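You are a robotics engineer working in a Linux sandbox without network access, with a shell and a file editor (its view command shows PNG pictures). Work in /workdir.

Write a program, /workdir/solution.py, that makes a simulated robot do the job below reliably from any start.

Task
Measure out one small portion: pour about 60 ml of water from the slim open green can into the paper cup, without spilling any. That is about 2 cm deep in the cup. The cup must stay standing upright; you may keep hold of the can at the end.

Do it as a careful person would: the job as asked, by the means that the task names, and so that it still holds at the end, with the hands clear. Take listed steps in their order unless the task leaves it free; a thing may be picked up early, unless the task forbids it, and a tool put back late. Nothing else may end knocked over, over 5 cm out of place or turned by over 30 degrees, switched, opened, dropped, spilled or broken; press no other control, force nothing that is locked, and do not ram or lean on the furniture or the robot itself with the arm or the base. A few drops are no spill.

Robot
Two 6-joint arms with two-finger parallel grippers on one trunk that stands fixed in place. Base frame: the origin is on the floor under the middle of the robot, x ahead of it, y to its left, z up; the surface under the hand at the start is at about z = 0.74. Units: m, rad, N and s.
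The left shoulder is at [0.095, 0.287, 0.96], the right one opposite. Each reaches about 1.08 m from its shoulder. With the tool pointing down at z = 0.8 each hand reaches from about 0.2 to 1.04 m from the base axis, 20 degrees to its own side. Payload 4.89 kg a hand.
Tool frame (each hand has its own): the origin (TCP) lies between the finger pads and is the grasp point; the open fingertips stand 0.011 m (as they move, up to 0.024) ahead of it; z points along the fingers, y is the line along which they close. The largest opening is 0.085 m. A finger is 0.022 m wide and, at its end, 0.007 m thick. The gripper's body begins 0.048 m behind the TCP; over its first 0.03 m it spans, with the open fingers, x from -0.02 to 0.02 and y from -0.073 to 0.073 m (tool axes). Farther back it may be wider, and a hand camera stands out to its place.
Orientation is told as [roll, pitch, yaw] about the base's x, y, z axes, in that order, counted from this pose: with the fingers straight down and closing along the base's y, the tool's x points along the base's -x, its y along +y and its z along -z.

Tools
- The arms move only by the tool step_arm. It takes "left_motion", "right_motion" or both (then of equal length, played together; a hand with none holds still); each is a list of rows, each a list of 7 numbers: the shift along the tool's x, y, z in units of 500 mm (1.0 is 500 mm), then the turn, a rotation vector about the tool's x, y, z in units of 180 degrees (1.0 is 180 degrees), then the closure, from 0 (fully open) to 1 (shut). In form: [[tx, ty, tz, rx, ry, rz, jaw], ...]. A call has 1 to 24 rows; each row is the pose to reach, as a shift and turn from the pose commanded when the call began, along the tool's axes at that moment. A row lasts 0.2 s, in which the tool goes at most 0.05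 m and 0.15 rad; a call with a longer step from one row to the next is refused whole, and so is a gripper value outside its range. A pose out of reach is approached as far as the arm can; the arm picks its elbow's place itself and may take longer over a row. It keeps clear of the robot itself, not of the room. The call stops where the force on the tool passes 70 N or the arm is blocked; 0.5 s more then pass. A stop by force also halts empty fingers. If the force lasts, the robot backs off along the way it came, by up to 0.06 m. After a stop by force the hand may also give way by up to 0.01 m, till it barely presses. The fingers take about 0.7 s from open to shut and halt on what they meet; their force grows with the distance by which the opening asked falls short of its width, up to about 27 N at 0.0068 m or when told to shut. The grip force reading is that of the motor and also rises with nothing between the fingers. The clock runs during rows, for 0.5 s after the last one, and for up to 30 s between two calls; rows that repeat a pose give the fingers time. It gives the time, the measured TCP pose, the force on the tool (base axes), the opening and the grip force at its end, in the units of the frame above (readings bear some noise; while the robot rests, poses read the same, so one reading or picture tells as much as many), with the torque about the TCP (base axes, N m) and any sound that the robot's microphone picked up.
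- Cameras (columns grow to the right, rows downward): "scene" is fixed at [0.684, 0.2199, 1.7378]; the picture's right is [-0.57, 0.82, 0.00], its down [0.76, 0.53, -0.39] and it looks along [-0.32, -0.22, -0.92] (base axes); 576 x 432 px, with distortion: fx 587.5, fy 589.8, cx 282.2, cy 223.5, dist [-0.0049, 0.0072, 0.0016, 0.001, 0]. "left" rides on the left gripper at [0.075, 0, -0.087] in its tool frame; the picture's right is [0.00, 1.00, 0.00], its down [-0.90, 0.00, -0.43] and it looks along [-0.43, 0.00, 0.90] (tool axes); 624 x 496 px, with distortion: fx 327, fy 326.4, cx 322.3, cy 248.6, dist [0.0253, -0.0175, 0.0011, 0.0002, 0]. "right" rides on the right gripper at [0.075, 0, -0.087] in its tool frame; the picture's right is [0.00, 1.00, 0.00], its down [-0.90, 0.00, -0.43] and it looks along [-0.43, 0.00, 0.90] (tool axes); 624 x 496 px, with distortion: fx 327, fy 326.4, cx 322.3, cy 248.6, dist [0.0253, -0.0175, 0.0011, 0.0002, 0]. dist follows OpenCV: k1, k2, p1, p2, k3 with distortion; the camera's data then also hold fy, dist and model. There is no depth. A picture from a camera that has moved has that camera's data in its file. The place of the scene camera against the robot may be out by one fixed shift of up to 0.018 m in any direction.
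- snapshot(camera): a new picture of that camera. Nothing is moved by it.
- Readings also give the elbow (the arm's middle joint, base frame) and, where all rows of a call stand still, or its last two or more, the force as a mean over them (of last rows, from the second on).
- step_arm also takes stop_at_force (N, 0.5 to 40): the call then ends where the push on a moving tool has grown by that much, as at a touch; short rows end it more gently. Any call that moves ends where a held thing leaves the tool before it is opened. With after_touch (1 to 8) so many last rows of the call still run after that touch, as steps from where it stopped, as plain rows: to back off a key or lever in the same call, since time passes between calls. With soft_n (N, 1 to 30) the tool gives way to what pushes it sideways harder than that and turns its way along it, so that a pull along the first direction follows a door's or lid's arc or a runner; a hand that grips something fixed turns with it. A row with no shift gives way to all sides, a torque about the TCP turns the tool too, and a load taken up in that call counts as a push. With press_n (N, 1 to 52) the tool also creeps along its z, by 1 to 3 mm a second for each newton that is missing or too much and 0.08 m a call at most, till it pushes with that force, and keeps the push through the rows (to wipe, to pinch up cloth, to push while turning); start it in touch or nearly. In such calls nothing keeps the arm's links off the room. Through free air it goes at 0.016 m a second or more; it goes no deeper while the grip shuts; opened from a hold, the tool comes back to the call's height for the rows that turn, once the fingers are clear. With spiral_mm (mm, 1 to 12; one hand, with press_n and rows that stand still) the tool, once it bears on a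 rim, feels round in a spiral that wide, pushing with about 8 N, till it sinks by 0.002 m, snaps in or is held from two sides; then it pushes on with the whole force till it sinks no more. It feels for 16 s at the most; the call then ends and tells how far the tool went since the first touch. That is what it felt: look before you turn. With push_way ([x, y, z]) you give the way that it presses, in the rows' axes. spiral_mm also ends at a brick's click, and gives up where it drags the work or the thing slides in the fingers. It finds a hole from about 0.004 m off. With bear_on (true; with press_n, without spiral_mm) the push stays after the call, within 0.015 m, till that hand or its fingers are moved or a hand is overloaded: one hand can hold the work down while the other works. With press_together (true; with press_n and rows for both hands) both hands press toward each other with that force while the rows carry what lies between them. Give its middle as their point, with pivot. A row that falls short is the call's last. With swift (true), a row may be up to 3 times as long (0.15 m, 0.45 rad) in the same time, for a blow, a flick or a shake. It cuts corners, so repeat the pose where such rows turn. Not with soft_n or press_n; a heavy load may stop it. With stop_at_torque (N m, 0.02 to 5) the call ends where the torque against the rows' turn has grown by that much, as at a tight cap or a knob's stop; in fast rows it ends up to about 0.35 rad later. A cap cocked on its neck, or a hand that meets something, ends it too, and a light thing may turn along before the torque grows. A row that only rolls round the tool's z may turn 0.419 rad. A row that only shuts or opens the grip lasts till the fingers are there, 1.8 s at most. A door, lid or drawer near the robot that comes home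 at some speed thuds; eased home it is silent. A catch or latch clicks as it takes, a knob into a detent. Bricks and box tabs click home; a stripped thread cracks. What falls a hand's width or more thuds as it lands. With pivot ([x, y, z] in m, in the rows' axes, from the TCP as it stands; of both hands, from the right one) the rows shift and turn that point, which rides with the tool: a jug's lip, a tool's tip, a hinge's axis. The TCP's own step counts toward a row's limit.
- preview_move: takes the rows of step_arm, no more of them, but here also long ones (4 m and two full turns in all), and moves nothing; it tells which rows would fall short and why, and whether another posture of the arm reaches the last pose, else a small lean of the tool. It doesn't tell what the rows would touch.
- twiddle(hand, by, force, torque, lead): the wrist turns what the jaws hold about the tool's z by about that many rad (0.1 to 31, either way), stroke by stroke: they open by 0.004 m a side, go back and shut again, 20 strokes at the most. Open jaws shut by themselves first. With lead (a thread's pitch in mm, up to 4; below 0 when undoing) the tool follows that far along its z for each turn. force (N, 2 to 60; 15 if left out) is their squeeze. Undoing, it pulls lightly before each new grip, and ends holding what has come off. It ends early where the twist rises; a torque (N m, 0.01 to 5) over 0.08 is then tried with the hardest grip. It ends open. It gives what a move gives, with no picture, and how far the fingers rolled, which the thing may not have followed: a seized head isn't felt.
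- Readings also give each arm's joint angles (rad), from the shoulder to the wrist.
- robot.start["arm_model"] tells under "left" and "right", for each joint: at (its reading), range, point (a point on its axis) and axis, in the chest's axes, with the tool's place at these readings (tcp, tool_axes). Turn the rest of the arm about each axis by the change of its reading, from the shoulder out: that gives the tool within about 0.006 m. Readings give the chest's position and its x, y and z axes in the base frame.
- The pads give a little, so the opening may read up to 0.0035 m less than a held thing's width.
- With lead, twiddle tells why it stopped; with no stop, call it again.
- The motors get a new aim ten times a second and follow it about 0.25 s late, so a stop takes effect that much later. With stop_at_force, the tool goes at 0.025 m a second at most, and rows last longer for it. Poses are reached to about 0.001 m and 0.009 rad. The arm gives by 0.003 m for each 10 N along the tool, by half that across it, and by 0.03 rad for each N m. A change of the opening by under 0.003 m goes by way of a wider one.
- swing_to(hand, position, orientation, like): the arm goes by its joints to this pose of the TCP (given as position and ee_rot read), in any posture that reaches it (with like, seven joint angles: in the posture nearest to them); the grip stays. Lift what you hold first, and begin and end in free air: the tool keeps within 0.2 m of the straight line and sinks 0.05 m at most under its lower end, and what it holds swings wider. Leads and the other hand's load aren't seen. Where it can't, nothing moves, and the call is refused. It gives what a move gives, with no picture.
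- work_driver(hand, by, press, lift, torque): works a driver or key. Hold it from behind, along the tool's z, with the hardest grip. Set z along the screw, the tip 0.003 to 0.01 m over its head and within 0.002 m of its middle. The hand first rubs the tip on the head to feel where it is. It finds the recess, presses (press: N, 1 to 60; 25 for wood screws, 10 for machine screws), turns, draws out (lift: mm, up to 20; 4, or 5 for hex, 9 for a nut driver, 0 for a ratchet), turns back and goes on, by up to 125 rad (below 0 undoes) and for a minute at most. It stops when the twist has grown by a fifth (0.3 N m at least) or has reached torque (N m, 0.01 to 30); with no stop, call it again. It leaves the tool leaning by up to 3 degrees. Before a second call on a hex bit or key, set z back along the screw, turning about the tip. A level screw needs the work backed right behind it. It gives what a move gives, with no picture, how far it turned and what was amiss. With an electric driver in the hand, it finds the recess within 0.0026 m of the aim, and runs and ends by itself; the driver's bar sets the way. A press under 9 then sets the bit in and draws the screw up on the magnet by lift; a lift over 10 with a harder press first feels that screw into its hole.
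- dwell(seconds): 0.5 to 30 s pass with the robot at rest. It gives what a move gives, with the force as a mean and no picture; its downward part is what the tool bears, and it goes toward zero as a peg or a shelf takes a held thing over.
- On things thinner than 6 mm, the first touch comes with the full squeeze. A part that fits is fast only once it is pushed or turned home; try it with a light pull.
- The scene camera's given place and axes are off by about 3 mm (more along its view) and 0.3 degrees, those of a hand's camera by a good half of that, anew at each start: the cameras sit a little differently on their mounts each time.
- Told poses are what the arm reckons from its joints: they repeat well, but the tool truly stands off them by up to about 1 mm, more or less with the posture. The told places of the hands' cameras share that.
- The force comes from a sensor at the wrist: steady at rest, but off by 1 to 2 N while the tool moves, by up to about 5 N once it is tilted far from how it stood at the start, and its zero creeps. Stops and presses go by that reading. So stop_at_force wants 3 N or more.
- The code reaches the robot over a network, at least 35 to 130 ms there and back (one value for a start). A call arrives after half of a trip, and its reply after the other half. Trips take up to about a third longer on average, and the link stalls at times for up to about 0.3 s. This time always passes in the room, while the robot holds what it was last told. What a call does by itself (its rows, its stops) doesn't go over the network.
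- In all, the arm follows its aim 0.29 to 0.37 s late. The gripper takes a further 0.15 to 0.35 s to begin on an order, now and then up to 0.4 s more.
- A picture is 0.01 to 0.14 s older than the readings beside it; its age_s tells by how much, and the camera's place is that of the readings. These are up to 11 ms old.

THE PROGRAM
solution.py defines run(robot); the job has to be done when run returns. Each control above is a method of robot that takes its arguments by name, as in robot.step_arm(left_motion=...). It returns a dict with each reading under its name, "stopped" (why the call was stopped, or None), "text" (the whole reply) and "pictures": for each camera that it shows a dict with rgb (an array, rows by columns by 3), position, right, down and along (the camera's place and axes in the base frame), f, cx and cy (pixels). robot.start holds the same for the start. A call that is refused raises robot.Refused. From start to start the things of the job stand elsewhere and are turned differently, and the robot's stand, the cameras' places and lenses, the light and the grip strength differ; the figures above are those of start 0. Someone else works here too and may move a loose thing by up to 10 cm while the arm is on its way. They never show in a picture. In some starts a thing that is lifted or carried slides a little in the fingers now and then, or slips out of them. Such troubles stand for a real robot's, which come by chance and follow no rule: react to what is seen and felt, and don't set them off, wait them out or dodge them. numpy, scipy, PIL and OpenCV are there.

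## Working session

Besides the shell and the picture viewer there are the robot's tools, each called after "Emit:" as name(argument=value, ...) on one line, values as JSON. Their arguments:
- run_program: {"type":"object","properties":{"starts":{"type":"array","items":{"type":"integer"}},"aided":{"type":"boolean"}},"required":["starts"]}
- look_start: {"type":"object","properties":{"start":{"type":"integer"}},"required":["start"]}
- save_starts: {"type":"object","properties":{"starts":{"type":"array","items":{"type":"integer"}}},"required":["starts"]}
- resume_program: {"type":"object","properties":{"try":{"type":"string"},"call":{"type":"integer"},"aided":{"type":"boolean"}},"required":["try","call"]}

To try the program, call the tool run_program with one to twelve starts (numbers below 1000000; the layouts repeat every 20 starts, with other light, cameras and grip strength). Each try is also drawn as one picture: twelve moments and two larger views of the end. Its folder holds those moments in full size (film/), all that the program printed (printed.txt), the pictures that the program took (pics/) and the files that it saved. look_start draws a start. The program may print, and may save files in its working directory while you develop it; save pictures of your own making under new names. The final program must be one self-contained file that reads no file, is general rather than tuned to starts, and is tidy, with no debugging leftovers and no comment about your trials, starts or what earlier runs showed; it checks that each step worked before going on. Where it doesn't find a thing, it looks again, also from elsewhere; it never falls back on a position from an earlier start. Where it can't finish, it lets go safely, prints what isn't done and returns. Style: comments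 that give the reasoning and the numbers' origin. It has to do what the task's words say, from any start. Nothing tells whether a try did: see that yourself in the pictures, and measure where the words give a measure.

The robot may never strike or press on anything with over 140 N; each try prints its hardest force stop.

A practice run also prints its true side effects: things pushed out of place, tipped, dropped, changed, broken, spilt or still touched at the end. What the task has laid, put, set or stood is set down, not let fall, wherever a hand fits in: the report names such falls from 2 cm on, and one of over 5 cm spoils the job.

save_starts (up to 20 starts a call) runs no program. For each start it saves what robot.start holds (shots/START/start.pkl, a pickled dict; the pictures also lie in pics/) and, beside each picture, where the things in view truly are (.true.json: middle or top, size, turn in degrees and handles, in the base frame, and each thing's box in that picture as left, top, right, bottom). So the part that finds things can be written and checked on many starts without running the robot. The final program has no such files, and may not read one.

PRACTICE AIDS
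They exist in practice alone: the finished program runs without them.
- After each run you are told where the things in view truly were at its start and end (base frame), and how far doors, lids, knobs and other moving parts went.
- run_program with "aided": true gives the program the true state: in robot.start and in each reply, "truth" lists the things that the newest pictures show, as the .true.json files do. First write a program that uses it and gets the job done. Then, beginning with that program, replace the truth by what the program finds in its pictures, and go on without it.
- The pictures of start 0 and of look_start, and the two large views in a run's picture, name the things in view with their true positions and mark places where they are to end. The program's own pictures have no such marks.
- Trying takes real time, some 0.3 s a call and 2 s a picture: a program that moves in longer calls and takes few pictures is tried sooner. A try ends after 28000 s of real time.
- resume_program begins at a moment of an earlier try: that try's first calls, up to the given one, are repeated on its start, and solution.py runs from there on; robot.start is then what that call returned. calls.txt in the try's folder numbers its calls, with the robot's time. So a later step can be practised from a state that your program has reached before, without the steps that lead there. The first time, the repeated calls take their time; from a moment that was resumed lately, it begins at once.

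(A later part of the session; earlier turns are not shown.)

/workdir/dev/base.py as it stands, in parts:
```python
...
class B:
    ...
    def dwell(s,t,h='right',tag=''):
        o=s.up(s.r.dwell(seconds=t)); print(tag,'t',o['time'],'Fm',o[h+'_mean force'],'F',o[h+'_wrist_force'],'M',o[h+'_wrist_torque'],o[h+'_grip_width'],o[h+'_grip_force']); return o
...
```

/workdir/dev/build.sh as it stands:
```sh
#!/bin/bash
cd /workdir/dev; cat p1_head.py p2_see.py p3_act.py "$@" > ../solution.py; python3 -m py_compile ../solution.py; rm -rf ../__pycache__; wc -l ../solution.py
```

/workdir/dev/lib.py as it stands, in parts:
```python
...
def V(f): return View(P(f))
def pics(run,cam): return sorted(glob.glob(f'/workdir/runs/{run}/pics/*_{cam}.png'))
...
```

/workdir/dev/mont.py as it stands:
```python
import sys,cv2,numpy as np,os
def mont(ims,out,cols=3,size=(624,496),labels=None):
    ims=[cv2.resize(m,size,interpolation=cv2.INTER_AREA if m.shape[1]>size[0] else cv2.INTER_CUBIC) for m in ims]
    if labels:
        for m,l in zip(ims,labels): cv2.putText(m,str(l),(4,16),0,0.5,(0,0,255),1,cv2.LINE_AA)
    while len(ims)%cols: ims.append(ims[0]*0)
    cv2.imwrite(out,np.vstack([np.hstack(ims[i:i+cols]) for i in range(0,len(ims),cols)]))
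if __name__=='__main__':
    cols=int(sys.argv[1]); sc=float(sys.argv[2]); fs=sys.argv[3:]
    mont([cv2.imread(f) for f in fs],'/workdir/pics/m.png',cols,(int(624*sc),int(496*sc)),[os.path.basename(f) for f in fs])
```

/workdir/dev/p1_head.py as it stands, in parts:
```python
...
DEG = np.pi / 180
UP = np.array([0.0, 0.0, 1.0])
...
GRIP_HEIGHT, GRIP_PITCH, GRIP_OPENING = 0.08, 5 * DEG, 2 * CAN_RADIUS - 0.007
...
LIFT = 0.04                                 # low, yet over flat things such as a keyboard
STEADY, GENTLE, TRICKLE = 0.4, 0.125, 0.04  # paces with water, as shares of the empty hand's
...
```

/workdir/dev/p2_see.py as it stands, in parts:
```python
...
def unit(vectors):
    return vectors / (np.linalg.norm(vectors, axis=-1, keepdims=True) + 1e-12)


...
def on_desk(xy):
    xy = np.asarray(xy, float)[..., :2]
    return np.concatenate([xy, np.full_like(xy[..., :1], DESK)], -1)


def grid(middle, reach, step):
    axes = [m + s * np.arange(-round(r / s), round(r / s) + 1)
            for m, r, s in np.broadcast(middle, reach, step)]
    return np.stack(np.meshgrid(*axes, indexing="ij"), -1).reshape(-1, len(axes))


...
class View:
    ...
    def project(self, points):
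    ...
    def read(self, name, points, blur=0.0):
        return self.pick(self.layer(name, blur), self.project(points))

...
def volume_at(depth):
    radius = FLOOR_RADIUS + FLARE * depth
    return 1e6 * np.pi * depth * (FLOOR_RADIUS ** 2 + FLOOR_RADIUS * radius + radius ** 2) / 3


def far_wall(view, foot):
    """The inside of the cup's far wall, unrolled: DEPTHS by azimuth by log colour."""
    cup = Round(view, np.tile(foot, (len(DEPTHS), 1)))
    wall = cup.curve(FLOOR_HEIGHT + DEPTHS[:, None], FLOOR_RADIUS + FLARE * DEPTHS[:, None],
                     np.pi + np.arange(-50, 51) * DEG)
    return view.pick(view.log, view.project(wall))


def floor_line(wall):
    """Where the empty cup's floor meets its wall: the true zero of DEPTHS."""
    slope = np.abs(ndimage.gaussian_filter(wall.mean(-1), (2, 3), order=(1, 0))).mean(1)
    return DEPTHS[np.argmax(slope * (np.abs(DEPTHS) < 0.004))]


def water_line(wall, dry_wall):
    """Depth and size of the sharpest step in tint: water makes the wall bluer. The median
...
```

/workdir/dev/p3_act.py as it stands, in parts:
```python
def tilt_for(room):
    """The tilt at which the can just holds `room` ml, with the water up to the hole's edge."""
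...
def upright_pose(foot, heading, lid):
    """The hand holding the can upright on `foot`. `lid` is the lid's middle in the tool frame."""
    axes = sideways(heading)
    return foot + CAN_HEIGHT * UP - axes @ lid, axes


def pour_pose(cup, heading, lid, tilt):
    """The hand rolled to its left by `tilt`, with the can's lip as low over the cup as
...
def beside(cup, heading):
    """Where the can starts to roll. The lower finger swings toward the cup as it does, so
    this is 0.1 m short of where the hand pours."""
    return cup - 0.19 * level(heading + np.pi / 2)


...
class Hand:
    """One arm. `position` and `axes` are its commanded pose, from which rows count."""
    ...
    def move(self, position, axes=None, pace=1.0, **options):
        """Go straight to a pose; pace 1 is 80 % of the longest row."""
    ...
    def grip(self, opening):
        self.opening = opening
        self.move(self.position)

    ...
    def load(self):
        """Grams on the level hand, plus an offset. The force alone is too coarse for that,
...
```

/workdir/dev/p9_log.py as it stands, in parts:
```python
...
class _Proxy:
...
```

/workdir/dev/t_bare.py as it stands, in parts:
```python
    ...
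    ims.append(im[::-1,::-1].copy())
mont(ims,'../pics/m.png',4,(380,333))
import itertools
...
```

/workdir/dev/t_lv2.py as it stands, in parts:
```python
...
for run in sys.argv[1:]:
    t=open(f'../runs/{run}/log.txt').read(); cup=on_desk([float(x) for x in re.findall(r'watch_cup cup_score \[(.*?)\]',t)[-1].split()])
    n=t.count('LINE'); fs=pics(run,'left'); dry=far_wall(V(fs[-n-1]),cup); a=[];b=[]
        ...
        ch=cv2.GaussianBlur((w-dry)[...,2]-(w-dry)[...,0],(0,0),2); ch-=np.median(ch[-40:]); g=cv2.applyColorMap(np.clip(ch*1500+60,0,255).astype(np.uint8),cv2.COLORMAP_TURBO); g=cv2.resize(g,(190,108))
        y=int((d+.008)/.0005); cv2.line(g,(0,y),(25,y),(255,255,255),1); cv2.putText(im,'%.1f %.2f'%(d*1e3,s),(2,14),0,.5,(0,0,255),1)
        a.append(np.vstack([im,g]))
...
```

```bash
cd /workdir/dev && python3 summ.py 011 012; grep -E "LINE|gauge" ../runs/012_start2/log.txt; ls ../runs; ls ../runs/012_start2/pics | tail -40
```

```text
011_start1 can 0.47 0.57 0.71 0.59 cup 0.78 0.70 hole ['135 0.68'] held ['76/-7', '74/-12'] floor ['0.0'] prev 0 head ['18'] norim 0
    water 107.7 -> 104.2 10?(3) 20?(6) 14(7) 33(6) 26(6) 42(6) 49(9) 49(9) 50(9) 56(8) 57(9) 60(8) 61(9) tilt 85.15
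011_start9 can 0.46 0.56 0.69 0.64 cup 0.70 0.68 hole ['135 0.70'] held ['75/-10'] floor ['-0.5'] prev 0 head ['38'] norim 0
    water 99.0 -> 109.1 10?(2) 11(4) 23(4) 29(5) 31(5) 40(5) 38(5) 54(6) 54(7) 63(6) 64(7) tilt 84.76
011_start14 can 0.44 0.56 0.67 0.59 cup 0.72 0.63 hole ['130 0.63'] held ['76/-10'] floor ['-2.0'] prev 0 head ['72'] norim 0
    water 101.1 -> 108.1 10?(1) 14(4) 13(3) 27(5) 28(5) 33(3) 36(5) 39(5) 55(8) 54(7) 60(6) 60(8) tilt 84.70
011_start17 can 0.45 0.53 0.70 0.62 cup 0.71 0.68 hole ['135 0.44'] held ['77/-9'] floor ['-1.5'] prev 0 head ['38'] norim 0
    water 95.5 -> 106.7 10?(1) 16(4) 16(4) 28(6) 36(7) 36(7) 43(8) 44(7) 59(7) 60(8) tilt 85.00
012_start2 can 0.46 0.58 0.70 0.65 cup 0.71 0.71 hole ['136 0.68'] held ['75/-6', '74/-10'] floor ['-2.5'] prev 0 head ['38'] norim 0
    water 124.3 -> 106.1 10?(0) 20?(0) 30?(3) 16(3) 20(4) 22(4) 40(5) 40(5) 45(4) 42(5) 47(4) 46(4) 68(7) 71(8) tilt 85.74
012_start4 can 0.45 0.58 0.70 0.66 cup 0.75 0.70 hole ['134 0.60'] held ['72/-8'] floor ['0.3'] prev 0 head ['40'] norim 0
    water 100.8 -> 109.3 10?(1) 13(3) 26(5) 33(8) 33(7) 37(7) 39(8) 54(7) 58(7) 59(8) 59(8) tilt 84.38
012_start5 can 0.40 0.57 0.68 0.63 cup 0.79 0.71 hole ['133 0.64'] held ['72/-8'] floor ['-1.0'] prev 0 head ['38'] norim 0
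    water 116.6 -> 113.8 10?(1) 20?(5) 11(5) 21(5) 30(7) 29(7) 36(7) 38(7) 52(8) 54(8) 56(8) 58(8) 63(7) 63(7) tilt 84.18
012_start7 can 0.43 0.54 0.65 0.64 cup 0.72 0.67 hole ['134 0.60'] held ['75/-8'] floor ['-1.5'] prev 0 head ['38'] norim 0
    water 99.3 -> 114.7 10?(4) 15(4) 20(6) 19(6) 26(6) 26(6) 38(6) 48(9) 49(8) 53(8) 58(8) 61(8) 62(8) tilt 84.07
012_start12 can 0.44 0.57 0.66 0.21 cup 0.77 0.70 hole ['136 0.63', '142 0.41'] held ['73/-9', '70/-1', '32/-7', '74/-11'] floor ['-1.0'] prev 0 head ['26'] norim 0
    water 113.8 -> 114.6 10?(1) 20?(8) 16(6) 29(6) 31(6) 36(6) 37(7) 54(9) 58(9) 61(8) 61(8) tilt 84.07
012_start13 can 0.48 0.60 0.65 0.65 cup 0.79 0.71 hole ['129 0.70'] held ['77/-11'] floor ['-1.5'] prev 0 head ['38'] norim 0
    water 104.8 -> 113.8 10?(1) 20?(2) 21(4) 28(4) 41(7) 41(8) 50(7) 55(7) 55(7) 62(7) 62(8) tilt 84.19
012_start23 can 0.46 0.60 0.68 0.64 cup 0.70 0.61 hole ['135 0.61'] held ['73/-7', '63/-16'] floor ['-1.7'] prev 0 head ['52'] norim 0
    water 103.1 -> 111.6 10?(2) 20?(3) 26(5) 33(7) 34(7) 42(7) 40(7) 53(7) 58(7) 60(7) 60(8) tilt 83.95
012_start26 can 0.42 0.56 0.66 0.63 cup 0.77 0.68 hole ['132 0.66'] held ['75/-10', '74/-7'] floor ['-0.5'] prev 0 head ['70'] norim 0
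    water 92.5 -> 106.5 11(4) 10(5) 25(6) 26(5) 33(4) 36(5) 50(7) 54(7) 56(7) 57(7) 60(7) 63(8) tilt 85.00
  63.8 #54 LINE depth 5.0 floor -2.5 step 0.006 ml 20.5 tilt 73.04
  63.8    gauge expected -40.0 poured 0.0 seen False water 124.3
  67.5 #58 LINE depth 23.0 floor -2.5 step 0.006 ml 75.3 tilt 73.99
  67.5    gauge expected -30.0 poured 0.0 seen False water 124.3
  71.3 #62 LINE depth 3.3 floor -2.5 step 0.005 ml 15.6 tilt 74.89
  71.3    gauge expected -20.0 poured 0.0 seen False water 124.3
  75.0 #66 LINE depth 26.5 floor -2.5 step 0.005 ml 86.9 tilt 75.85
  75.0    gauge expected -10.0 poured 0.0 seen False water 124.3
  78.8 #70 LINE depth 12.5 floor -2.5 step 0.004 ml 42.3 tilt 77.07
  78.8    gauge expected 0.0 poured 0.0 seen False water 124.3
  82.5 #74 LINE depth 41.5 floor -2.5 step 0.005 ml 140.4 tilt 78.02
  82.5    gauge expected 10.0 poured 10.0 seen False water 124.3
  86.4 #78 LINE depth 10.5 floor -2.5 step 0.005 ml 36.4 tilt 78.72
  86.4    gauge expected 20.0 poured 20.0 seen False water 124.3
  90.1 #82 LINE depth -4.0 floor -2.5 step 0.034 ml -3.9 tilt 79.74
  90.1    gauge expected 30.0 poured 30.0 seen False water 124.3
  94.0 #86 LINE depth 3.3 floor -2.5 step 0.034 ml 15.6 tilt 80.75
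  94.0    gauge expected 40.0 poured 15.6 seen True water 124.3
  97.8 #90 LINE depth 4.8 floor -2.5 step 0.039 ml 19.8 tilt 81.88
  97.8    gauge expected 50.0 poured 19.8 seen True water 124.3
  99.5 #92 LINE depth 5.5 floor -2.5 step 0.041 ml 21.9 tilt 81.88
  99.5    gauge expected 19.8 poured 21.9 seen True water 94.0
 103.3 #96 LINE depth 11.8 floor -2.5 step 0.047 ml 40.1 tilt 83.16
 103.3    gauge expected 29.8 poured 40.1 seen True water 94.0
 105.1 #98 LINE depth 11.8 floor -2.5 step 0.049 ml 40.1 tilt 83.16
 105.1    gauge expected 40.1 poured 40.1 seen True water 104.3
 108.8 #102 LINE depth 13.3 floor -2.5 step 0.045 ml 44.6 tilt 83.80
 108.8    gauge expected 50.0 poured 44.6 seen True water 104.3
 110.5 #104 LINE depth 12.3 floor -2.5 step 0.046 ml 41.6 tilt 83.80
 110.5    gauge expected 44.6 poured 41.6 seen True water 98.9
 114.2 #108 LINE depth 14.0 floor -2.5 step 0.042 ml 46.9 tilt 84.97
 114.2    gauge expected 53.8 poured 46.9 seen True water 98.9
 115.9 #110 LINE depth 13.8 floor -2.5 step 0.044 ml 46.1 tilt 84.97
 115.9    gauge expected 46.9 poured 46.1 seen True water 92.0
 119.5 #114 LINE depth 20.8 floor -2.5 step 0.073 ml 68.0 tilt 85.74
 119.5    gauge expected 53.8 poured 68.0 seen True water 92.0
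 129.4 #118 LINE depth 21.8 floor -2.5 step 0.082 ml 71.2 tilt 0.12
 129.4    gauge expected 68.0 poured 71.2 seen True water 106.1
002_start0
003_start0
004_start0
004_start1
004_start13
004_start7
005_start1
005_start14
006_start1
006_start10
006_start11
006_start12
006_start15
006_start2
006_start3
006_start4
006_start5
006_start6
006_start8
006_start9
008_start0
008_start2
009_start1
009_start12
009_start13
009_start14
009_start17
009_start19
009_start3
009_start4
009_start6
009_start9
010_start17
010_start4
010_start9
011_start1
011_start14
011_start17
011_start9
012_start12
012_start13
012_start2
012_start23
012_start26
012_start4
012_start5
012_start7
094_right.json
094_right.png
096_left.json
096_left.png
098_right.json
098_right.png
101_left.json
101_left.png
103_right.json
103_right.png
105_left.json
105_left.png
108_left.json
108_left.png
110_right.json
110_right.png
112_left.json
112_left.png
115_left.json
115_left.png
117_right.json
117_right.png
119_left.json
119_left.png
121_left.json
121_left.png
124_right.json
124_right.png
126_left.json
126_left.png
128_left.json
128_left.png
130_right.json
130_right.png
133_left.json
133_left.png
138_left.json
138_left.png
139_right.json
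139_right.png
```

```bash
cd /workdir/dev && cat lib.py && cat > t_lv3.py <<'E'
from lib import *
rows=[]
for run in sys.argv[1:]:
    t=open(f'../runs/{run}/log.txt').read(); cup=on_desk([float(x) for x in re.findall(r'watch_cup cup_score \[(.*?)\]',t)[-1].split()])
    n=t.count('LINE'); fs=pics(run,'left'); dry=far_wall(V(fs[-n-1]),cup); a=[];b=[]
    for f in ([fs[-n-1]]+fs[-9:]):
        v=V(f); w=far_wall(v,cup); d,s=water_line(w,dry); c=v.project(cup+.06*UP).astype(int)
        im=cv2.resize(v.picture['rgb'][c[1]-55:c[1]+55,c[0]-55:c[0]+55,::-1],(300,300),interpolation=cv2.INTER_CUBIC); im=cv2.normalize(im,None,0,255,cv2.NORM_MINMAX)
        ch=cv2.GaussianBlur((w-dry)[...,2]-(w-dry)[...,0],(0,0),2); ch-=np.median(ch[-40:]); g=cv2.applyColorMap(np.clip(ch*1500+60,0,255).astype(np.uint8),cv2.COLORMAP_TURBO); g=cv2.resize(g,(300,216))
        y=int((d+.008)/.00025); cv2.line(g,(0,y),(25,y),(255,255,255),1); cv2.putText(im,'%.1f %.2f'%(d*1e3,s),(2,14),0,.5,(0,0,255),1)
        a.append(np.vstack([im,g]))
    rows+= [np.hstack(a[:5]),np.hstack(a[5:])]
cv2.imwrite('../pics/m.png',np.vstack(rows))
E
python3 t_lv3.py 012_start2
```

```text
exec(open('/workdir/dev/p1_head.py').read()+open('/workdir/dev/p2_see.py').read()+open('/workdir/dev/p3_act.py').read())
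import pickle,json,time,sys,glob,re,os
from mont import mont
np.set_printoptions(precision=3,suppress=True,linewidth=170)
def P(f):
    d=json.load(open(f[:-4]+'.json')); d['rgb']=cv2.imread(f)[...,::-1].copy(); return d
def V(f): return View(P(f))
def pics(run,cam): return sorted(glob.glob(f'/workdir/runs/{run}/pics/*_{cam}.png'))
CAMAX=np.array([[0,1,0],[-.9026,0,-.4305],[-.4305,0,.9026]]).T
def tool(v):
    a=v.axes@CAMAX.T; return v.eye-a@CAMERA,a
```

View /workdir/pics/m.png

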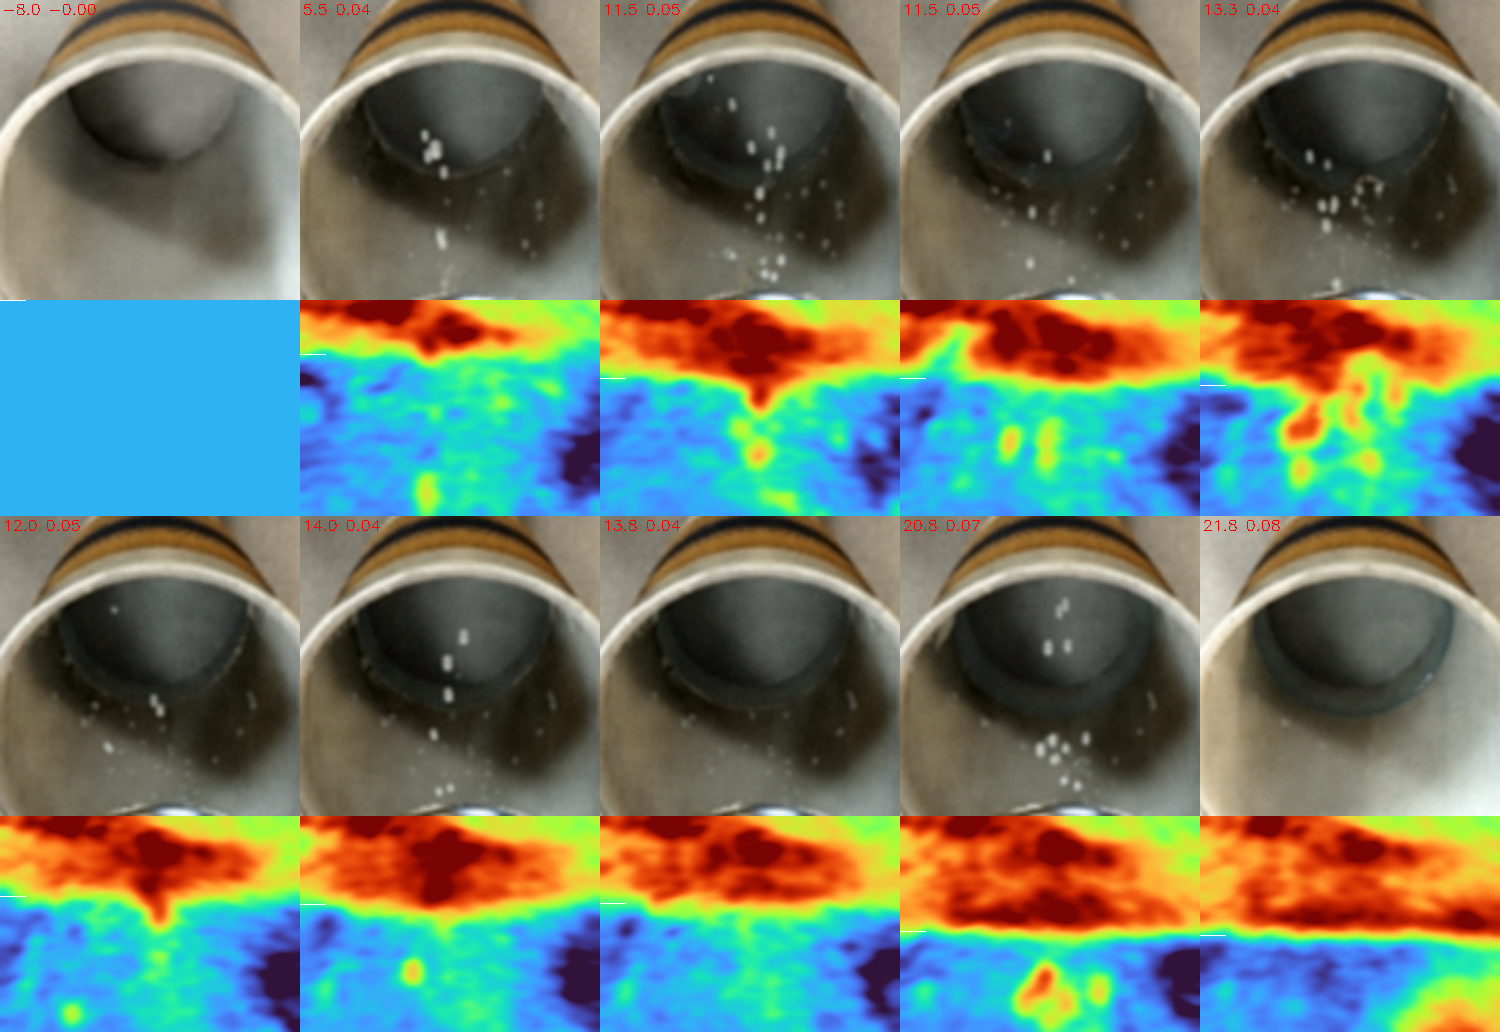

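```bash
cd /workdir/dev && cat > an7.py <<'E'
from lib import *
import matplotlib; matplotlib.use('Agg'); import matplotlib.pyplot as plt
rooms=np.arange(0,200,1.); tl=np.array([tilt_for(r) for r in rooms])/DEG
fig,ax=plt.subplots(1,2,figsize=(16,8))
for d in sorted(glob.glob('../runs/01[12]*')):
    t=open(d+'/log.txt').read()
    g=np.array(re.findall(r'LINE depth (\S+) floor (\S+) step (\S+) ml (\S+) tilt (\S+)',t),float)[:-1]
    g=g[g[:,2]>0.028]
    room=np.interp(-g[:,4],-tl,rooms)
    ax[0].plot(-room,g[:,0],'.-',label=d[8:]); ax[1].plot(-room,g[:,3],'.-')
ax[0].legend(); ax[0].grid(); ax[1].grid(); plt.tight_layout(); plt.savefig('../pics/m.png',dpi=80)
E
python3 an7.py
```

```text
Traceback (most recent call last):
  File "/workdir/dev/an7.py", line 2, in <module>
    import matplotlib; matplotlib.use('Agg'); import matplotlib.pyplot as plt
    ^^^^^^^^^^^^^^^^^
ModuleNotFoundError: No module named 'matplotlib'
```

View /workdir/pics/m.png

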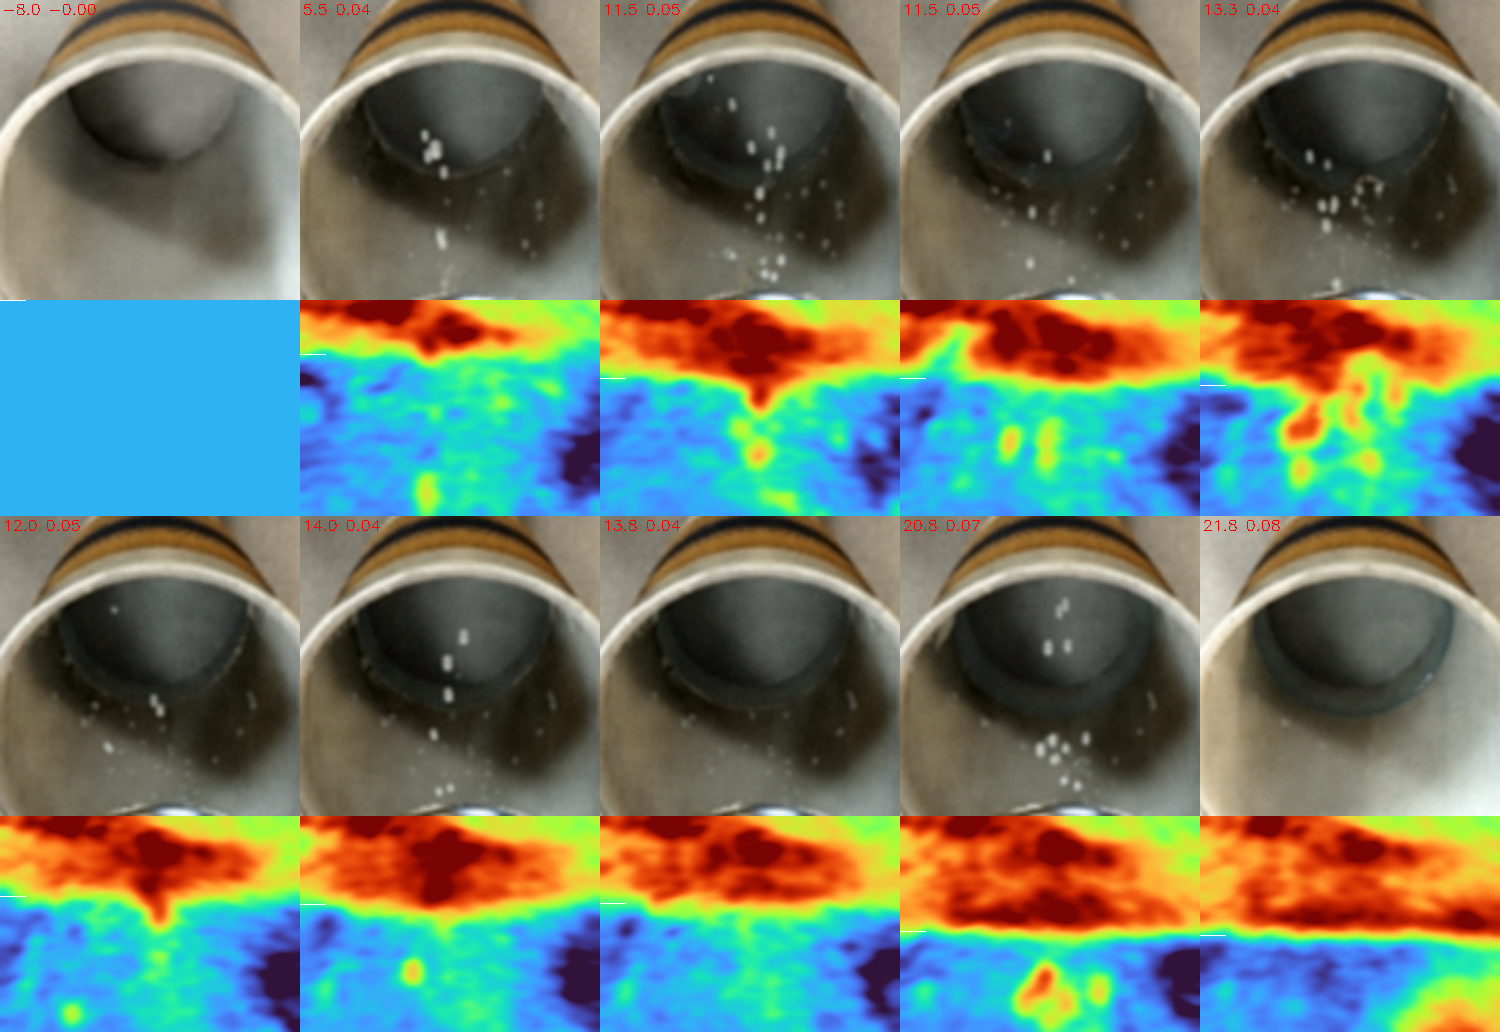

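```bash
cd /workdir/dev && cat > an7.py <<'E'
from lib import *
rooms=np.arange(0,200,1.); tl=np.array([tilt_for(r) for r in rooms])/DEG
ims=[]
for d in sorted(sum([glob.glob(f'../runs/{a}*') for a in sys.argv[1:]],[])):
    t=open(d+'/log.txt').read()
    g=np.array(re.findall(r'LINE depth (\S+) floor (\S+) step (\S+) ml (\S+) tilt (\S+)',t),float)
    if not len(g): continue
    g[-1,4]=g[-2,4]
    g=g[g[:,2]>0.028]
    room=np.interp(-g[:,4],-tl,rooms)
    im=np.full((300,360,3),255,np.uint8)
    X=lambda r:int(20+(110-r)*4); Y=lambda v:int(290-v*3.5)
    for r in range(30,111,10): cv2.line(im,(X(r),0),(X(r),300),(220,220,220)); cv2.putText(im,str(r),(X(r)-8,298),0,.35,(0,0,0))
    for v in range(0,81,10): cv2.line(im,(0,Y(v)),(360,Y(v)),(220,220,220)); cv2.putText(im,str(v),(0,Y(v)),0,.35,(0,0,0))
    cv2.line(im,(X(110),Y(0)),(X(30),Y(80)),(0,180,0))
    p=np.array([(X(r),Y(v)) for r,v in zip(room,g[:,3])]); cv2.polylines(im,[p],False,(255,0,0))
    for q in p: cv2.circle(im,tuple(map(int,q)),3,(0,0,255),-1)
    cv2.putText(im,d[8:]+' fl %.1f'%g[0,1],(30,15),0,.5,(0,0,0)); ims.append(im)
while len(ims)%4: ims.append(ims[0]*0)
cv2.imwrite('../pics/m.png',np.vstack([np.hstack(ims[i:i+4]) for i in range(0,len(ims),4)]))
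E
python3 an7.py 011 012
```

```text
(no output)
```

View /workdir/pics/m.png

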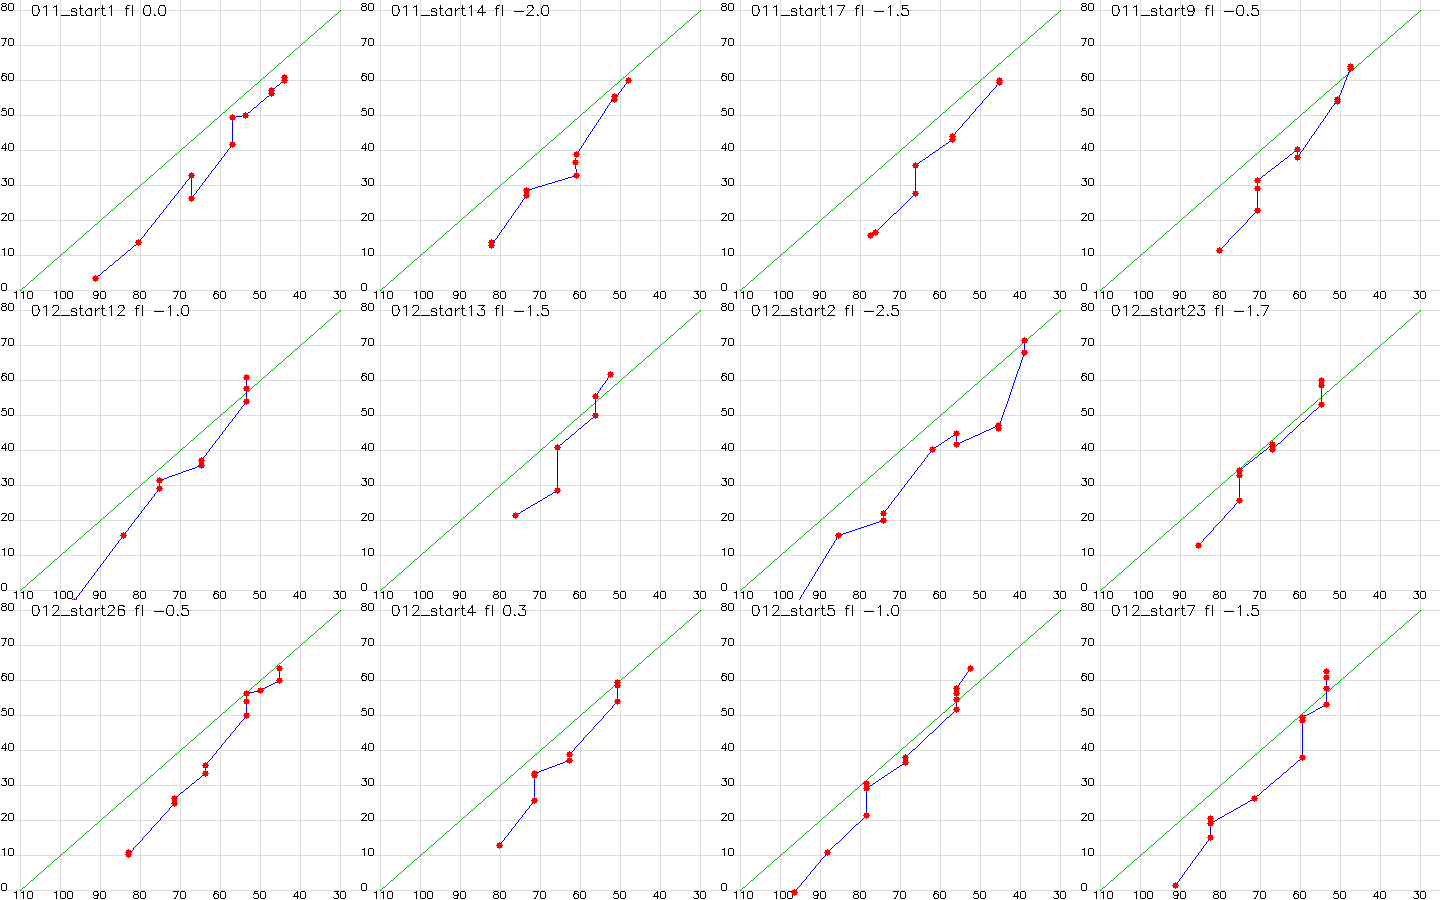

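```bash
cd /workdir/dev && cat p9_weigh.py; cut -c1-110 ../runs/012_start2/calls.txt | sed -n '14,40p;100,125p'; grep -vE "LINE|gauge" ../runs/012_start2/log.txt | head -40
```

```text
_load = Hand.load
_W = []
def _l(self):
    _W.append(_load(self)); return _W[-1]
Hand.load = _l
_run2 = run
def run(robot):
    _run2(robot)
    h = _S['job'].right; full = _W[-1]; empty = _W[-2]; w = []
    for d in (0.01, -0.01, 0.01):
        h.move(h.position + d * UP, pace=GENTLE); w.append(_load(h))
    _log(f'WEIGH held-empty {full-empty:.1f} lost {full-np.mean(w):.1f}', np.round(full - np.array(w)))
14 19.7 s step_arm
15 19.8 s snapshot
16 21.5 s step_arm
17 21.6 s snapshot
18 23.4 s step_arm
19 23.4 s snapshot
20 25.3 s step_arm
21 25.3 s snapshot
22 26.8 s dwell
23 27.9 s dwell
24 29.1 s dwell
25 30.2 s dwell
26 32.5 s step_arm
27 34.9 s step_arm
28 35.0 s snapshot
29 36.5 s dwell
30 37.7 s dwell
31 38.8 s dwell
32 39.8 s dwell
33 39.9 s snapshot
34 41.5 s step_arm
35 41.5 s snapshot
36 42.0 s snapshot
37 43.6 s step_arm
38 43.7 s snapshot
39 44.3 s snapshot
40 45.3 s step_arm
100 106.8 s snapshot
101 108.8 s dwell
102 108.8 s snapshot
103 110.5 s dwell
104 110.6 s snapshot
105 112.2 s step_arm
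106 112.2 s snapshot
107 114.2 s dwell
108 114.2 s snapshot
109 115.9 s dwell
110 116.0 s snapshot
111 117.3 s step_arm
112 117.4 s snapshot
113 119.5 s dwell
114 119.5 s snapshot
115 122.7 s step_arm
116 124.6 s step_arm
117 129.4 s step_arm
118 129.5 s snapshot
119 129.6 s snapshot
120 132.3 s step_arm
   5.6 #3 likely cup_score [array([0.4903, 0.1341])]
   5.6 heading 38
  10.8 #8 watch_cup cup_score [0.4921 0.1397] d [1.9 5.6] score 0.71
  10.8 #8 rim True
  10.8 #8 sleeve 0.93
  10.8 #8 likely can_score [array([ 0.7113, -0.0276])]
  15.7 #11 inspect_can can_score [ 0.7137 -0.0305] d [ 2.5 -2.9] score 0.46
  15.7 #11 hole 136 0.68
  18.5 #13 reach_for_can can_score [ 0.7135 -0.0317] d [-0.2 -1.2] score 0.58
  19.7 #15 reach_for_can can_score [ 0.714  -0.0312] d [0.5 0.5] score 0.73
  21.5 #17 near [82.7 -0.3 81.4] score 0.79 w 0.0851 F 0.1 tilt 0.17
  23.4 #19 near [79.4  0.2 38. ] score 0.78 w 0.0851 F 0.1 tilt 0.14
  25.3 #21 near [74.7 -0.7 -8.3] score 0.70 w 0.0851 F 0.0 tilt 0.15
  34.9 #28 held [75.1  0.8 -6.5] score 0.72 w 0.0535 F 19.4 tilt 0.13
  39.8 #33 check_cup cup_score [0.4921 0.1397] d [0. 0.] score 0.71
  41.5 #35 held [74.6  1.3 -6. ] score 0.73 w 0.0535 F 18.9 tilt 0.13
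  41.5 #36 check_cup cup_score [0.4921 0.1397] d [0. 0.] score 0.74
  43.6 #38 held [74.4  1.7 -6.8] score 0.72 w 0.0535 F 19.7 tilt 0.19
  43.6 #39 check_cup cup_score [0.4919 0.1401] d [-0.2  0.4] score 0.77
  45.3 #41 held [74.4  1.8 -6.7] score 0.72 w 0.0535 F 19.2 tilt 0.18
  45.3 #42 check_cup cup_score [0.4919 0.1401] d [-0.2  0.4] score 0.77
  50.6 #44 held [74.5  0.8 -6.8] score 0.78 w 0.0535 F 19.6 tilt 53.34
  50.6 #45 check_cup cup_score [0.4921 0.1401] d [0.  0.4] score 0.79
  53.3 #47 held [73.7  0.4 -9.6] score 0.72 w 0.0529 F 18.0 tilt 53.34
  53.3 #48 check_cup cup_score [0.4921 0.1404] d [0.  0.6] score 0.81
  59.3 #50 held [ 73.6   1.  -10.5] score 0.67 w 0.0524 F 16.1 tilt 72.13
  61.5 #52 held [ 73.9   1.2 -10.7] score 0.66 w 0.0524 F 15.4 tilt 73.04
  63.8 #54 check_cup cup_score [0.4919 0.1401] d [-0.2  0.4] score 0.72
  65.5 #56 held [ 74.    0.7 -10.7] score 0.66 w 0.0524 F 16.1 tilt 73.99
  67.5 #58 check_cup cup_score [0.4924 0.1404] d [0.2 0.6] score 0.73
  69.1 #60 held [ 73.    0.7 -10.5] score 0.67 w 0.0524 F 16.4 tilt 74.89
  71.3 #62 check_cup cup_score [0.4921 0.1401] d [0.  0.4] score 0.73
  72.9 #64 held [ 74.1   0.4 -10.4] score 0.67 w 0.0524 F 16.0 tilt 75.85
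  75.0 #66 check_cup cup_score [0.4919 0.14  ] d [-0.2  0.3] score 0.72
  76.7 #68 held [ 73.9   0.2 -10.7] score 0.68 w 0.0524 F 16.3 tilt 77.07
  78.8 #70 check_cup cup_score [0.4921 0.1401] d [0.  0.4] score 0.73
  80.5 #72 held [ 73.4   0.4 -10.8] score 0.68 w 0.0524 F 16.4 tilt 78.14
  82.5 #74 check_cup cup_score [0.4919 0.1401] d [-0.2  0.4] score 0.74
  84.2 #76 held [ 73.4   0.9 -10.8] score 0.65 w 0.0524 F 16.1 tilt 78.73
  86.4 #78 check_cup cup_score [0.4919 0.1401] d [-0.2  0.4] score 0.73
```

```bash
cd /workdir/dev && python3 - <<'E'
from lib import *
run='012_start2'
t=open(f'../runs/{run}/log.txt').read(); cup=on_desk([0.4921,0.1397])
n=t.count('LINE'); fs=pics(run,'left'); print(fs[-n-1])
E
cat > x_hold.py <<'E'

def run(robot):
    robot = _Proxy(robot)
    r = Hand(robot, 'right'); r.opening = GRIP_OPENING
    l = Hand(robot, 'left')
    cup = on_desk([0.4921, 0.1397]); lid = np.array([.0737, .0004, -.0096]); h = 38 * DEG
    for i in range(4):
        robot.snapshot(camera='left'); robot.dwell(seconds=1.5)
    r.move(*pour_pose(cup, h, lid, 72 * DEG), pace=GENTLE)
    robot.snapshot(camera='left')
    p, a = pour_pose(cup, h, lid, 53 * DEG); end = beside(cup, h)
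    r.move(p, a, STEADY); r.move(p + .09 * unit(end - cup), a, STEADY)
    robot.snapshot(camera='left')
    r.move(*upright_pose(end + LIFT * UP, h, lid), pace=STEADY)
    robot.snapshot(camera='left')
    for d in (0.01, -0.01, 0.01, -0.01):
        r.move(r.position + d * UP, pace=GENTLE); print('load', r.load())
    robot.snapshot(camera='left')
E
./build.sh p9_log.py x_hold.py
```

```text
/workdir/runs/012_start2/pics/056_left.png
947 ../solution.py
```

Emit:
resume_program(try="012_start2", call=109)

```text
start 2: the program ran to its end; ended at 160 s after 36 calls; force stops 0; side effects: none; picture: runs/013_start2/film.png
truly, at the start (base frame, m): open slim can middle [0.714, -0.029, 0.817], turned -143.0 degrees; paper cup middle [0.493, 0.14, 0.796], turned -29.0 degrees; back sanitizer bottle pump middle [0.579, 0.42, 0.942], slid to -0.0 (shut 0.0, open 0.013); front sanitizer bottle pump middle [0.55, 0.512, 0.95], slid to -0.0 (shut 0.0, open 0.013); back sanitizer bottle middle [0.582, 0.422, 0.831], turned -160.0 degrees; marker cap middle [0.58, 0.319, 0.75], turned 46.0 degrees; tick key middle [0.632, 0.18, 0.758], slid to 0.0 (shut 0.0, open 0.003); marker middle [0.613, 0.285, 0.749], turned 46.0 degrees; escape key middle [0.644, 0.198, 0.759], slid to 0.0 (shut 0.0, open 0.003); tab key middle [0.625, 0.162, 0.757], slid to 0.0 (shut 0.0, open 0.003); caps key middle [0.616, 0.144, 0.756], slid to 0.0 (shut 0.0, open 0.003); one key middle [0.647, 0.169, 0.758], slid to 0.0 (shut 0.0, open 0.003); control key middle [0.591, 0.116, 0.754], slid to 0.0 (shut 0.0, open 0.003); shift key middle [0.61, 0.126, 0.755], slid to 0.0 (shut 0.0, open 0.003); front sanitizer bottle middle [0.547, 0.509, 0.835], turned 172.0 degrees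; letter q key middle [0.645, 0.148, 0.757], slid to 0.0 (shut 0.0, open 0.003)
truly, at the end (base frame, m): open slim can middle [0.611, -0.008, 0.858], turned -143.0 degrees; paper cup middle [0.493, 0.14, 0.796], turned -29.0 degrees; space key middle [0.689, 0.049, 0.754], slid to 0.0 (shut 0.0, open 0.003); alt key middle [0.63, 0.089, 0.754], slid to 0.0 (shut 0.0, open 0.003); letter c key middle [0.667, 0.087, 0.755], slid to 0.0 (shut 0.0, open 0.003); letter v key middle [0.682, 0.077, 0.755], slid to 0.0 (shut 0.0, open 0.003); function key middle [0.611, 0.102, 0.754], slid to 0.0 (shut 0.0, open 0.003); letter x key middle [0.651, 0.098, 0.755], slid to 0.0 (shut 0.0, open 0.003); letter b key middle [0.698, 0.066, 0.755], slid to 0.0 (shut 0.0, open 0.003); letter z key middle [0.635, 0.109, 0.755], slid to 0.0 (shut 0.0, open 0.003); letter n key middle [0.714, 0.055, 0.755], slid to 0.0 (shut 0.0, open 0.003); control key middle [0.591, 0.116, 0.754], slid to 0.0 (shut 0.0, open 0.003); letter f key middle [0.685, 0.098, 0.756], slid to 0.0 (shut 0.0, open 0.003); letter d key middle [0.669, 0.108, 0.756], slid to 0.0 (shut 0.0, open 0.003); letter m key middle [0.729, 0.045, 0.755], slid to 0.0 (shut 0.0, open 0.003); letter g key middle [0.701, 0.087, 0.756], slid to 0.0 (shut 0.0, open 0.003)
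truly, parts that move: back sanitizer bottle pump slides from 0 (shut) to 13 (open) mm: -0 at the start, -0 to -0 on the way, -0 at the end; front sanitizer bottle pump slides from 0 (shut) to 13 (open) mm: -0 at the start, -0 to -0 on the way, -0 at the end; tick key slides from 0 (shut) to 3 (open) mm: 0 at the start, 0 to 0 on the way, 0 at the end; escape key slides from 0 (shut) to 3 (open) mm: 0 at the start, 0 to 0 on the way, 0 at the end; tab key slides from 0 (shut) to 3 (open) mm: 0 at the start, 0 to 0 on the way, 0 at the end; caps key slides from 0 (shut) to 3 (open) mm: 0 at the start, 0 to 0 on the way, 0 at the end; one key slides from 0 (shut) to 3 (open) mm: 0 at the start, 0 to 0 on the way, 0 at the end; control key slides from 0 (shut) to 3 (open) mm: 0 at the start, 0 to 0 on the way, 0 at the end
load 83.37318387191317
load 76.49218639816743
load 83.45849699911369
load 88.06467929408754
```

```bash
cd /workdir/dev && python3 - <<'E'
from lib import *
cup=on_desk([0.4921,0.1397])
dry=far_wall(V('/workdir/runs/012_start2/pics/056_left.png'),cup)
for f in pics('013_start2','left'):
    d,s=water_line(far_wall(V(f),cup),dry); print(f[-14:],'%.1f %.3f %.1f'%(d*1e3,s,volume_at(d-floor_line(dry))))
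E
cat > x_w.py <<'E'

def run(robot):
    r = Hand(robot, 'right'); r.opening = GRIP_OPENING
    print('load', r.load())
    for d in (0.01, -0.01, 0.01, -0.01):
        r.move(r.position + d * UP, pace=GENTLE); print('load', r.load())
E
./build.sh x_w.py
```

```text
s/129_left.png 13.8 0.040 46.1
s/132_left.png 19.3 0.073 63.2
s/134_left.png 19.3 0.067 63.2
s/136_left.png 19.3 0.070 63.2
s/140_left.png 19.5 0.074 64.0
s/144_left.png 19.0 0.084 62.4
s/146_left.png 19.3 0.082 63.2
s/170_left.png 19.3 0.085 63.2
880 ../solution.py
```

Emit:
resume_program(try="012_start2", call=40)

```text
start 2: the program ran to its end; ended at 72 s after 24 calls; force stops 0; side effects: none; picture: runs/014_start2/film.png
truly, at the start (base frame, m): open slim can middle [0.714, -0.029, 0.817], turned -143.0 degrees; paper cup middle [0.493, 0.14, 0.796], turned -29.0 degrees; back sanitizer bottle pump middle [0.579, 0.42, 0.942], slid to -0.0 (shut 0.0, open 0.013); front sanitizer bottle pump middle [0.55, 0.512, 0.95], slid to -0.0 (shut 0.0, open 0.013); back sanitizer bottle middle [0.582, 0.422, 0.831], turned -160.0 degrees; marker cap middle [0.58, 0.319, 0.75], turned 46.0 degrees; tick key middle [0.632, 0.18, 0.758], slid to 0.0 (shut 0.0, open 0.003); marker middle [0.613, 0.285, 0.749], turned 46.0 degrees; escape key middle [0.644, 0.198, 0.759], slid to 0.0 (shut 0.0, open 0.003); tab key middle [0.625, 0.162, 0.757], slid to 0.0 (shut 0.0, open 0.003); caps key middle [0.616, 0.144, 0.756], slid to 0.0 (shut 0.0, open 0.003); one key middle [0.647, 0.169, 0.758], slid to 0.0 (shut 0.0, open 0.003); control key middle [0.591, 0.116, 0.754], slid to 0.0 (shut 0.0, open 0.003); shift key middle [0.61, 0.126, 0.755], slid to 0.0 (shut 0.0, open 0.003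); front sanitizer bottle middle [0.547, 0.509, 0.835], turned 172.0 degrees; letter q key middle [0.645, 0.148, 0.757], slid to 0.0 (shut 0.0, open 0.003)
truly, at the end (base frame, m): open slim can middle [0.609, -0.009, 0.858], turned -151.0 degrees; paper cup middle [0.493, 0.14, 0.796], turned -29.0 degrees; space key middle [0.689, 0.049, 0.754], slid to 0.0 (shut 0.0, open 0.003); alt key middle [0.63, 0.089, 0.754], slid to 0.0 (shut 0.0, open 0.003); function key middle [0.611, 0.102, 0.754], slid to 0.0 (shut 0.0, open 0.003); letter c key middle [0.667, 0.087, 0.755], slid to 0.0 (shut 0.0, open 0.003); letter v key middle [0.682, 0.077, 0.755], slid to 0.0 (shut 0.0, open 0.003); letter x key middle [0.651, 0.098, 0.755], slid to 0.0 (shut 0.0, open 0.003); letter b key middle [0.698, 0.066, 0.755], slid to 0.0 (shut 0.0, open 0.003); letter z key middle [0.635, 0.109, 0.755], slid to 0.0 (shut 0.0, open 0.003); letter n key middle [0.714, 0.055, 0.755], slid to 0.0 (shut 0.0, open 0.003); control key middle [0.591, 0.116, 0.754], slid to 0.0 (shut 0.0, open 0.003); letter f key middle [0.685, 0.098, 0.756], slid to 0.0 (shut 0.0, open 0.003); letter d key middle [0.669, 0.108, 0.756], slid to 0.0 (shut 0.0, open 0.003); letter m key middle [0.729, 0.045, 0.755], slid to 0.0 (shut 0.0, open 0.003); letter g key middle [0.701, 0.087, 0.756], slid to 0.0 (shut 0.0, open 0.003)
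truly, parts that move: back sanitizer bottle pump slides from 0 (shut) to 13 (open) mm: -0 at the start, -0 to -0 on the way, -0 at the end; front sanitizer bottle pump slides from 0 (shut) to 13 (open) mm: -0 at the start, -0 to -0 on the way, -0 at the end; tick key slides from 0 (shut) to 3 (open) mm: 0 at the start, 0 to 0 on the way, 0 at the end; escape key slides from 0 (shut) to 3 (open) mm: 0 at the start, 0 to 0 on the way, 0 at the end; tab key slides from 0 (shut) to 3 (open) mm: 0 at the start, 0 to 0 on the way, 0 at the end; caps key slides from 0 (shut) to 3 (open) mm: 0 at the start, 0 to 0 on the way, 0 at the end; one key slides from 0 (shut) to 3 (open) mm: 0 at the start, 0 to 0 on the way, 0 at the end; control key slides from 0 (shut) to 3 (open) mm: 0 at the start, 0 to 0 on the way, 0 at the end
load 131.78879931776584
load 132.74505783522062
load 134.60746457235769
load 138.24967798760542
load 136.31956579799368
```

```bash
cd /workdir/dev && cat > x_w.py <<'E'

def run(robot):
    r = Hand(robot, 'right'); r.opening = GRIP_OPENING
    r.move(on_desk(r.position) + (GRIP_HEIGHT - 0.008) * UP, pace=GENTLE, stop_at_force=4)
    low = r.position + 0.0005 * UP
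    w = []
    for i in range(8):
        r.move(low, pace=GENTLE); r.grip(0.07); a = r.load()
        r.grip(GRIP_OPENING); r.move(low + 0.008 * UP, pace=GENTLE); b = r.load()
        w += [a, b]
    w = np.array(w); d = np.abs(w[1:-1] - (w[:-2] + w[2:]) / 2)
    print('WEIGHT %.1f +- %.1f' % (d.mean(), d.std() / 2.5), np.round(w))
E
./build.sh x_w.py; tail -3 ../runs/013_start2/calls.txt; for r in 012_start2 012_start7 011_start1 012_start4 011_start17; do echo $r; tail -1 ../runs/$r/calls.txt; grep -m1 held ../runs/$r/log.txt; done
```

```text
886 ../solution.py
143 158.5 s dwell
144 159.6 s dwell
145 159.7 s snapshot
012_start2
120 132.3 s step_arm
  34.9 #28 held [75.1  0.8 -6.5] score 0.72 w 0.0535 F 19.4 tilt 0.13
012_start7
113 127.2 s step_arm
  33.5 #28 held [74.7 -0.3 -7.7] score 0.70 w 0.0526 F 16.7 tilt 0.08
011_start1
125 131.7 s step_arm
  32.1 #28 held [76.   0.2 -6.8] score 0.72 w 0.0535 F 16.0 tilt 0.12
012_start4
115 124.2 s step_arm
  33.6 #28 held [72.1 -1.  -7.8] score 0.72 w 0.0536 F 17.1 tilt 0.06
011_start17
110 126.4 s step_arm
  35.0 #28 held [76.6 -1.5 -9.3] score 0.70 w 0.0536 F 14.9 tilt 0.03
```

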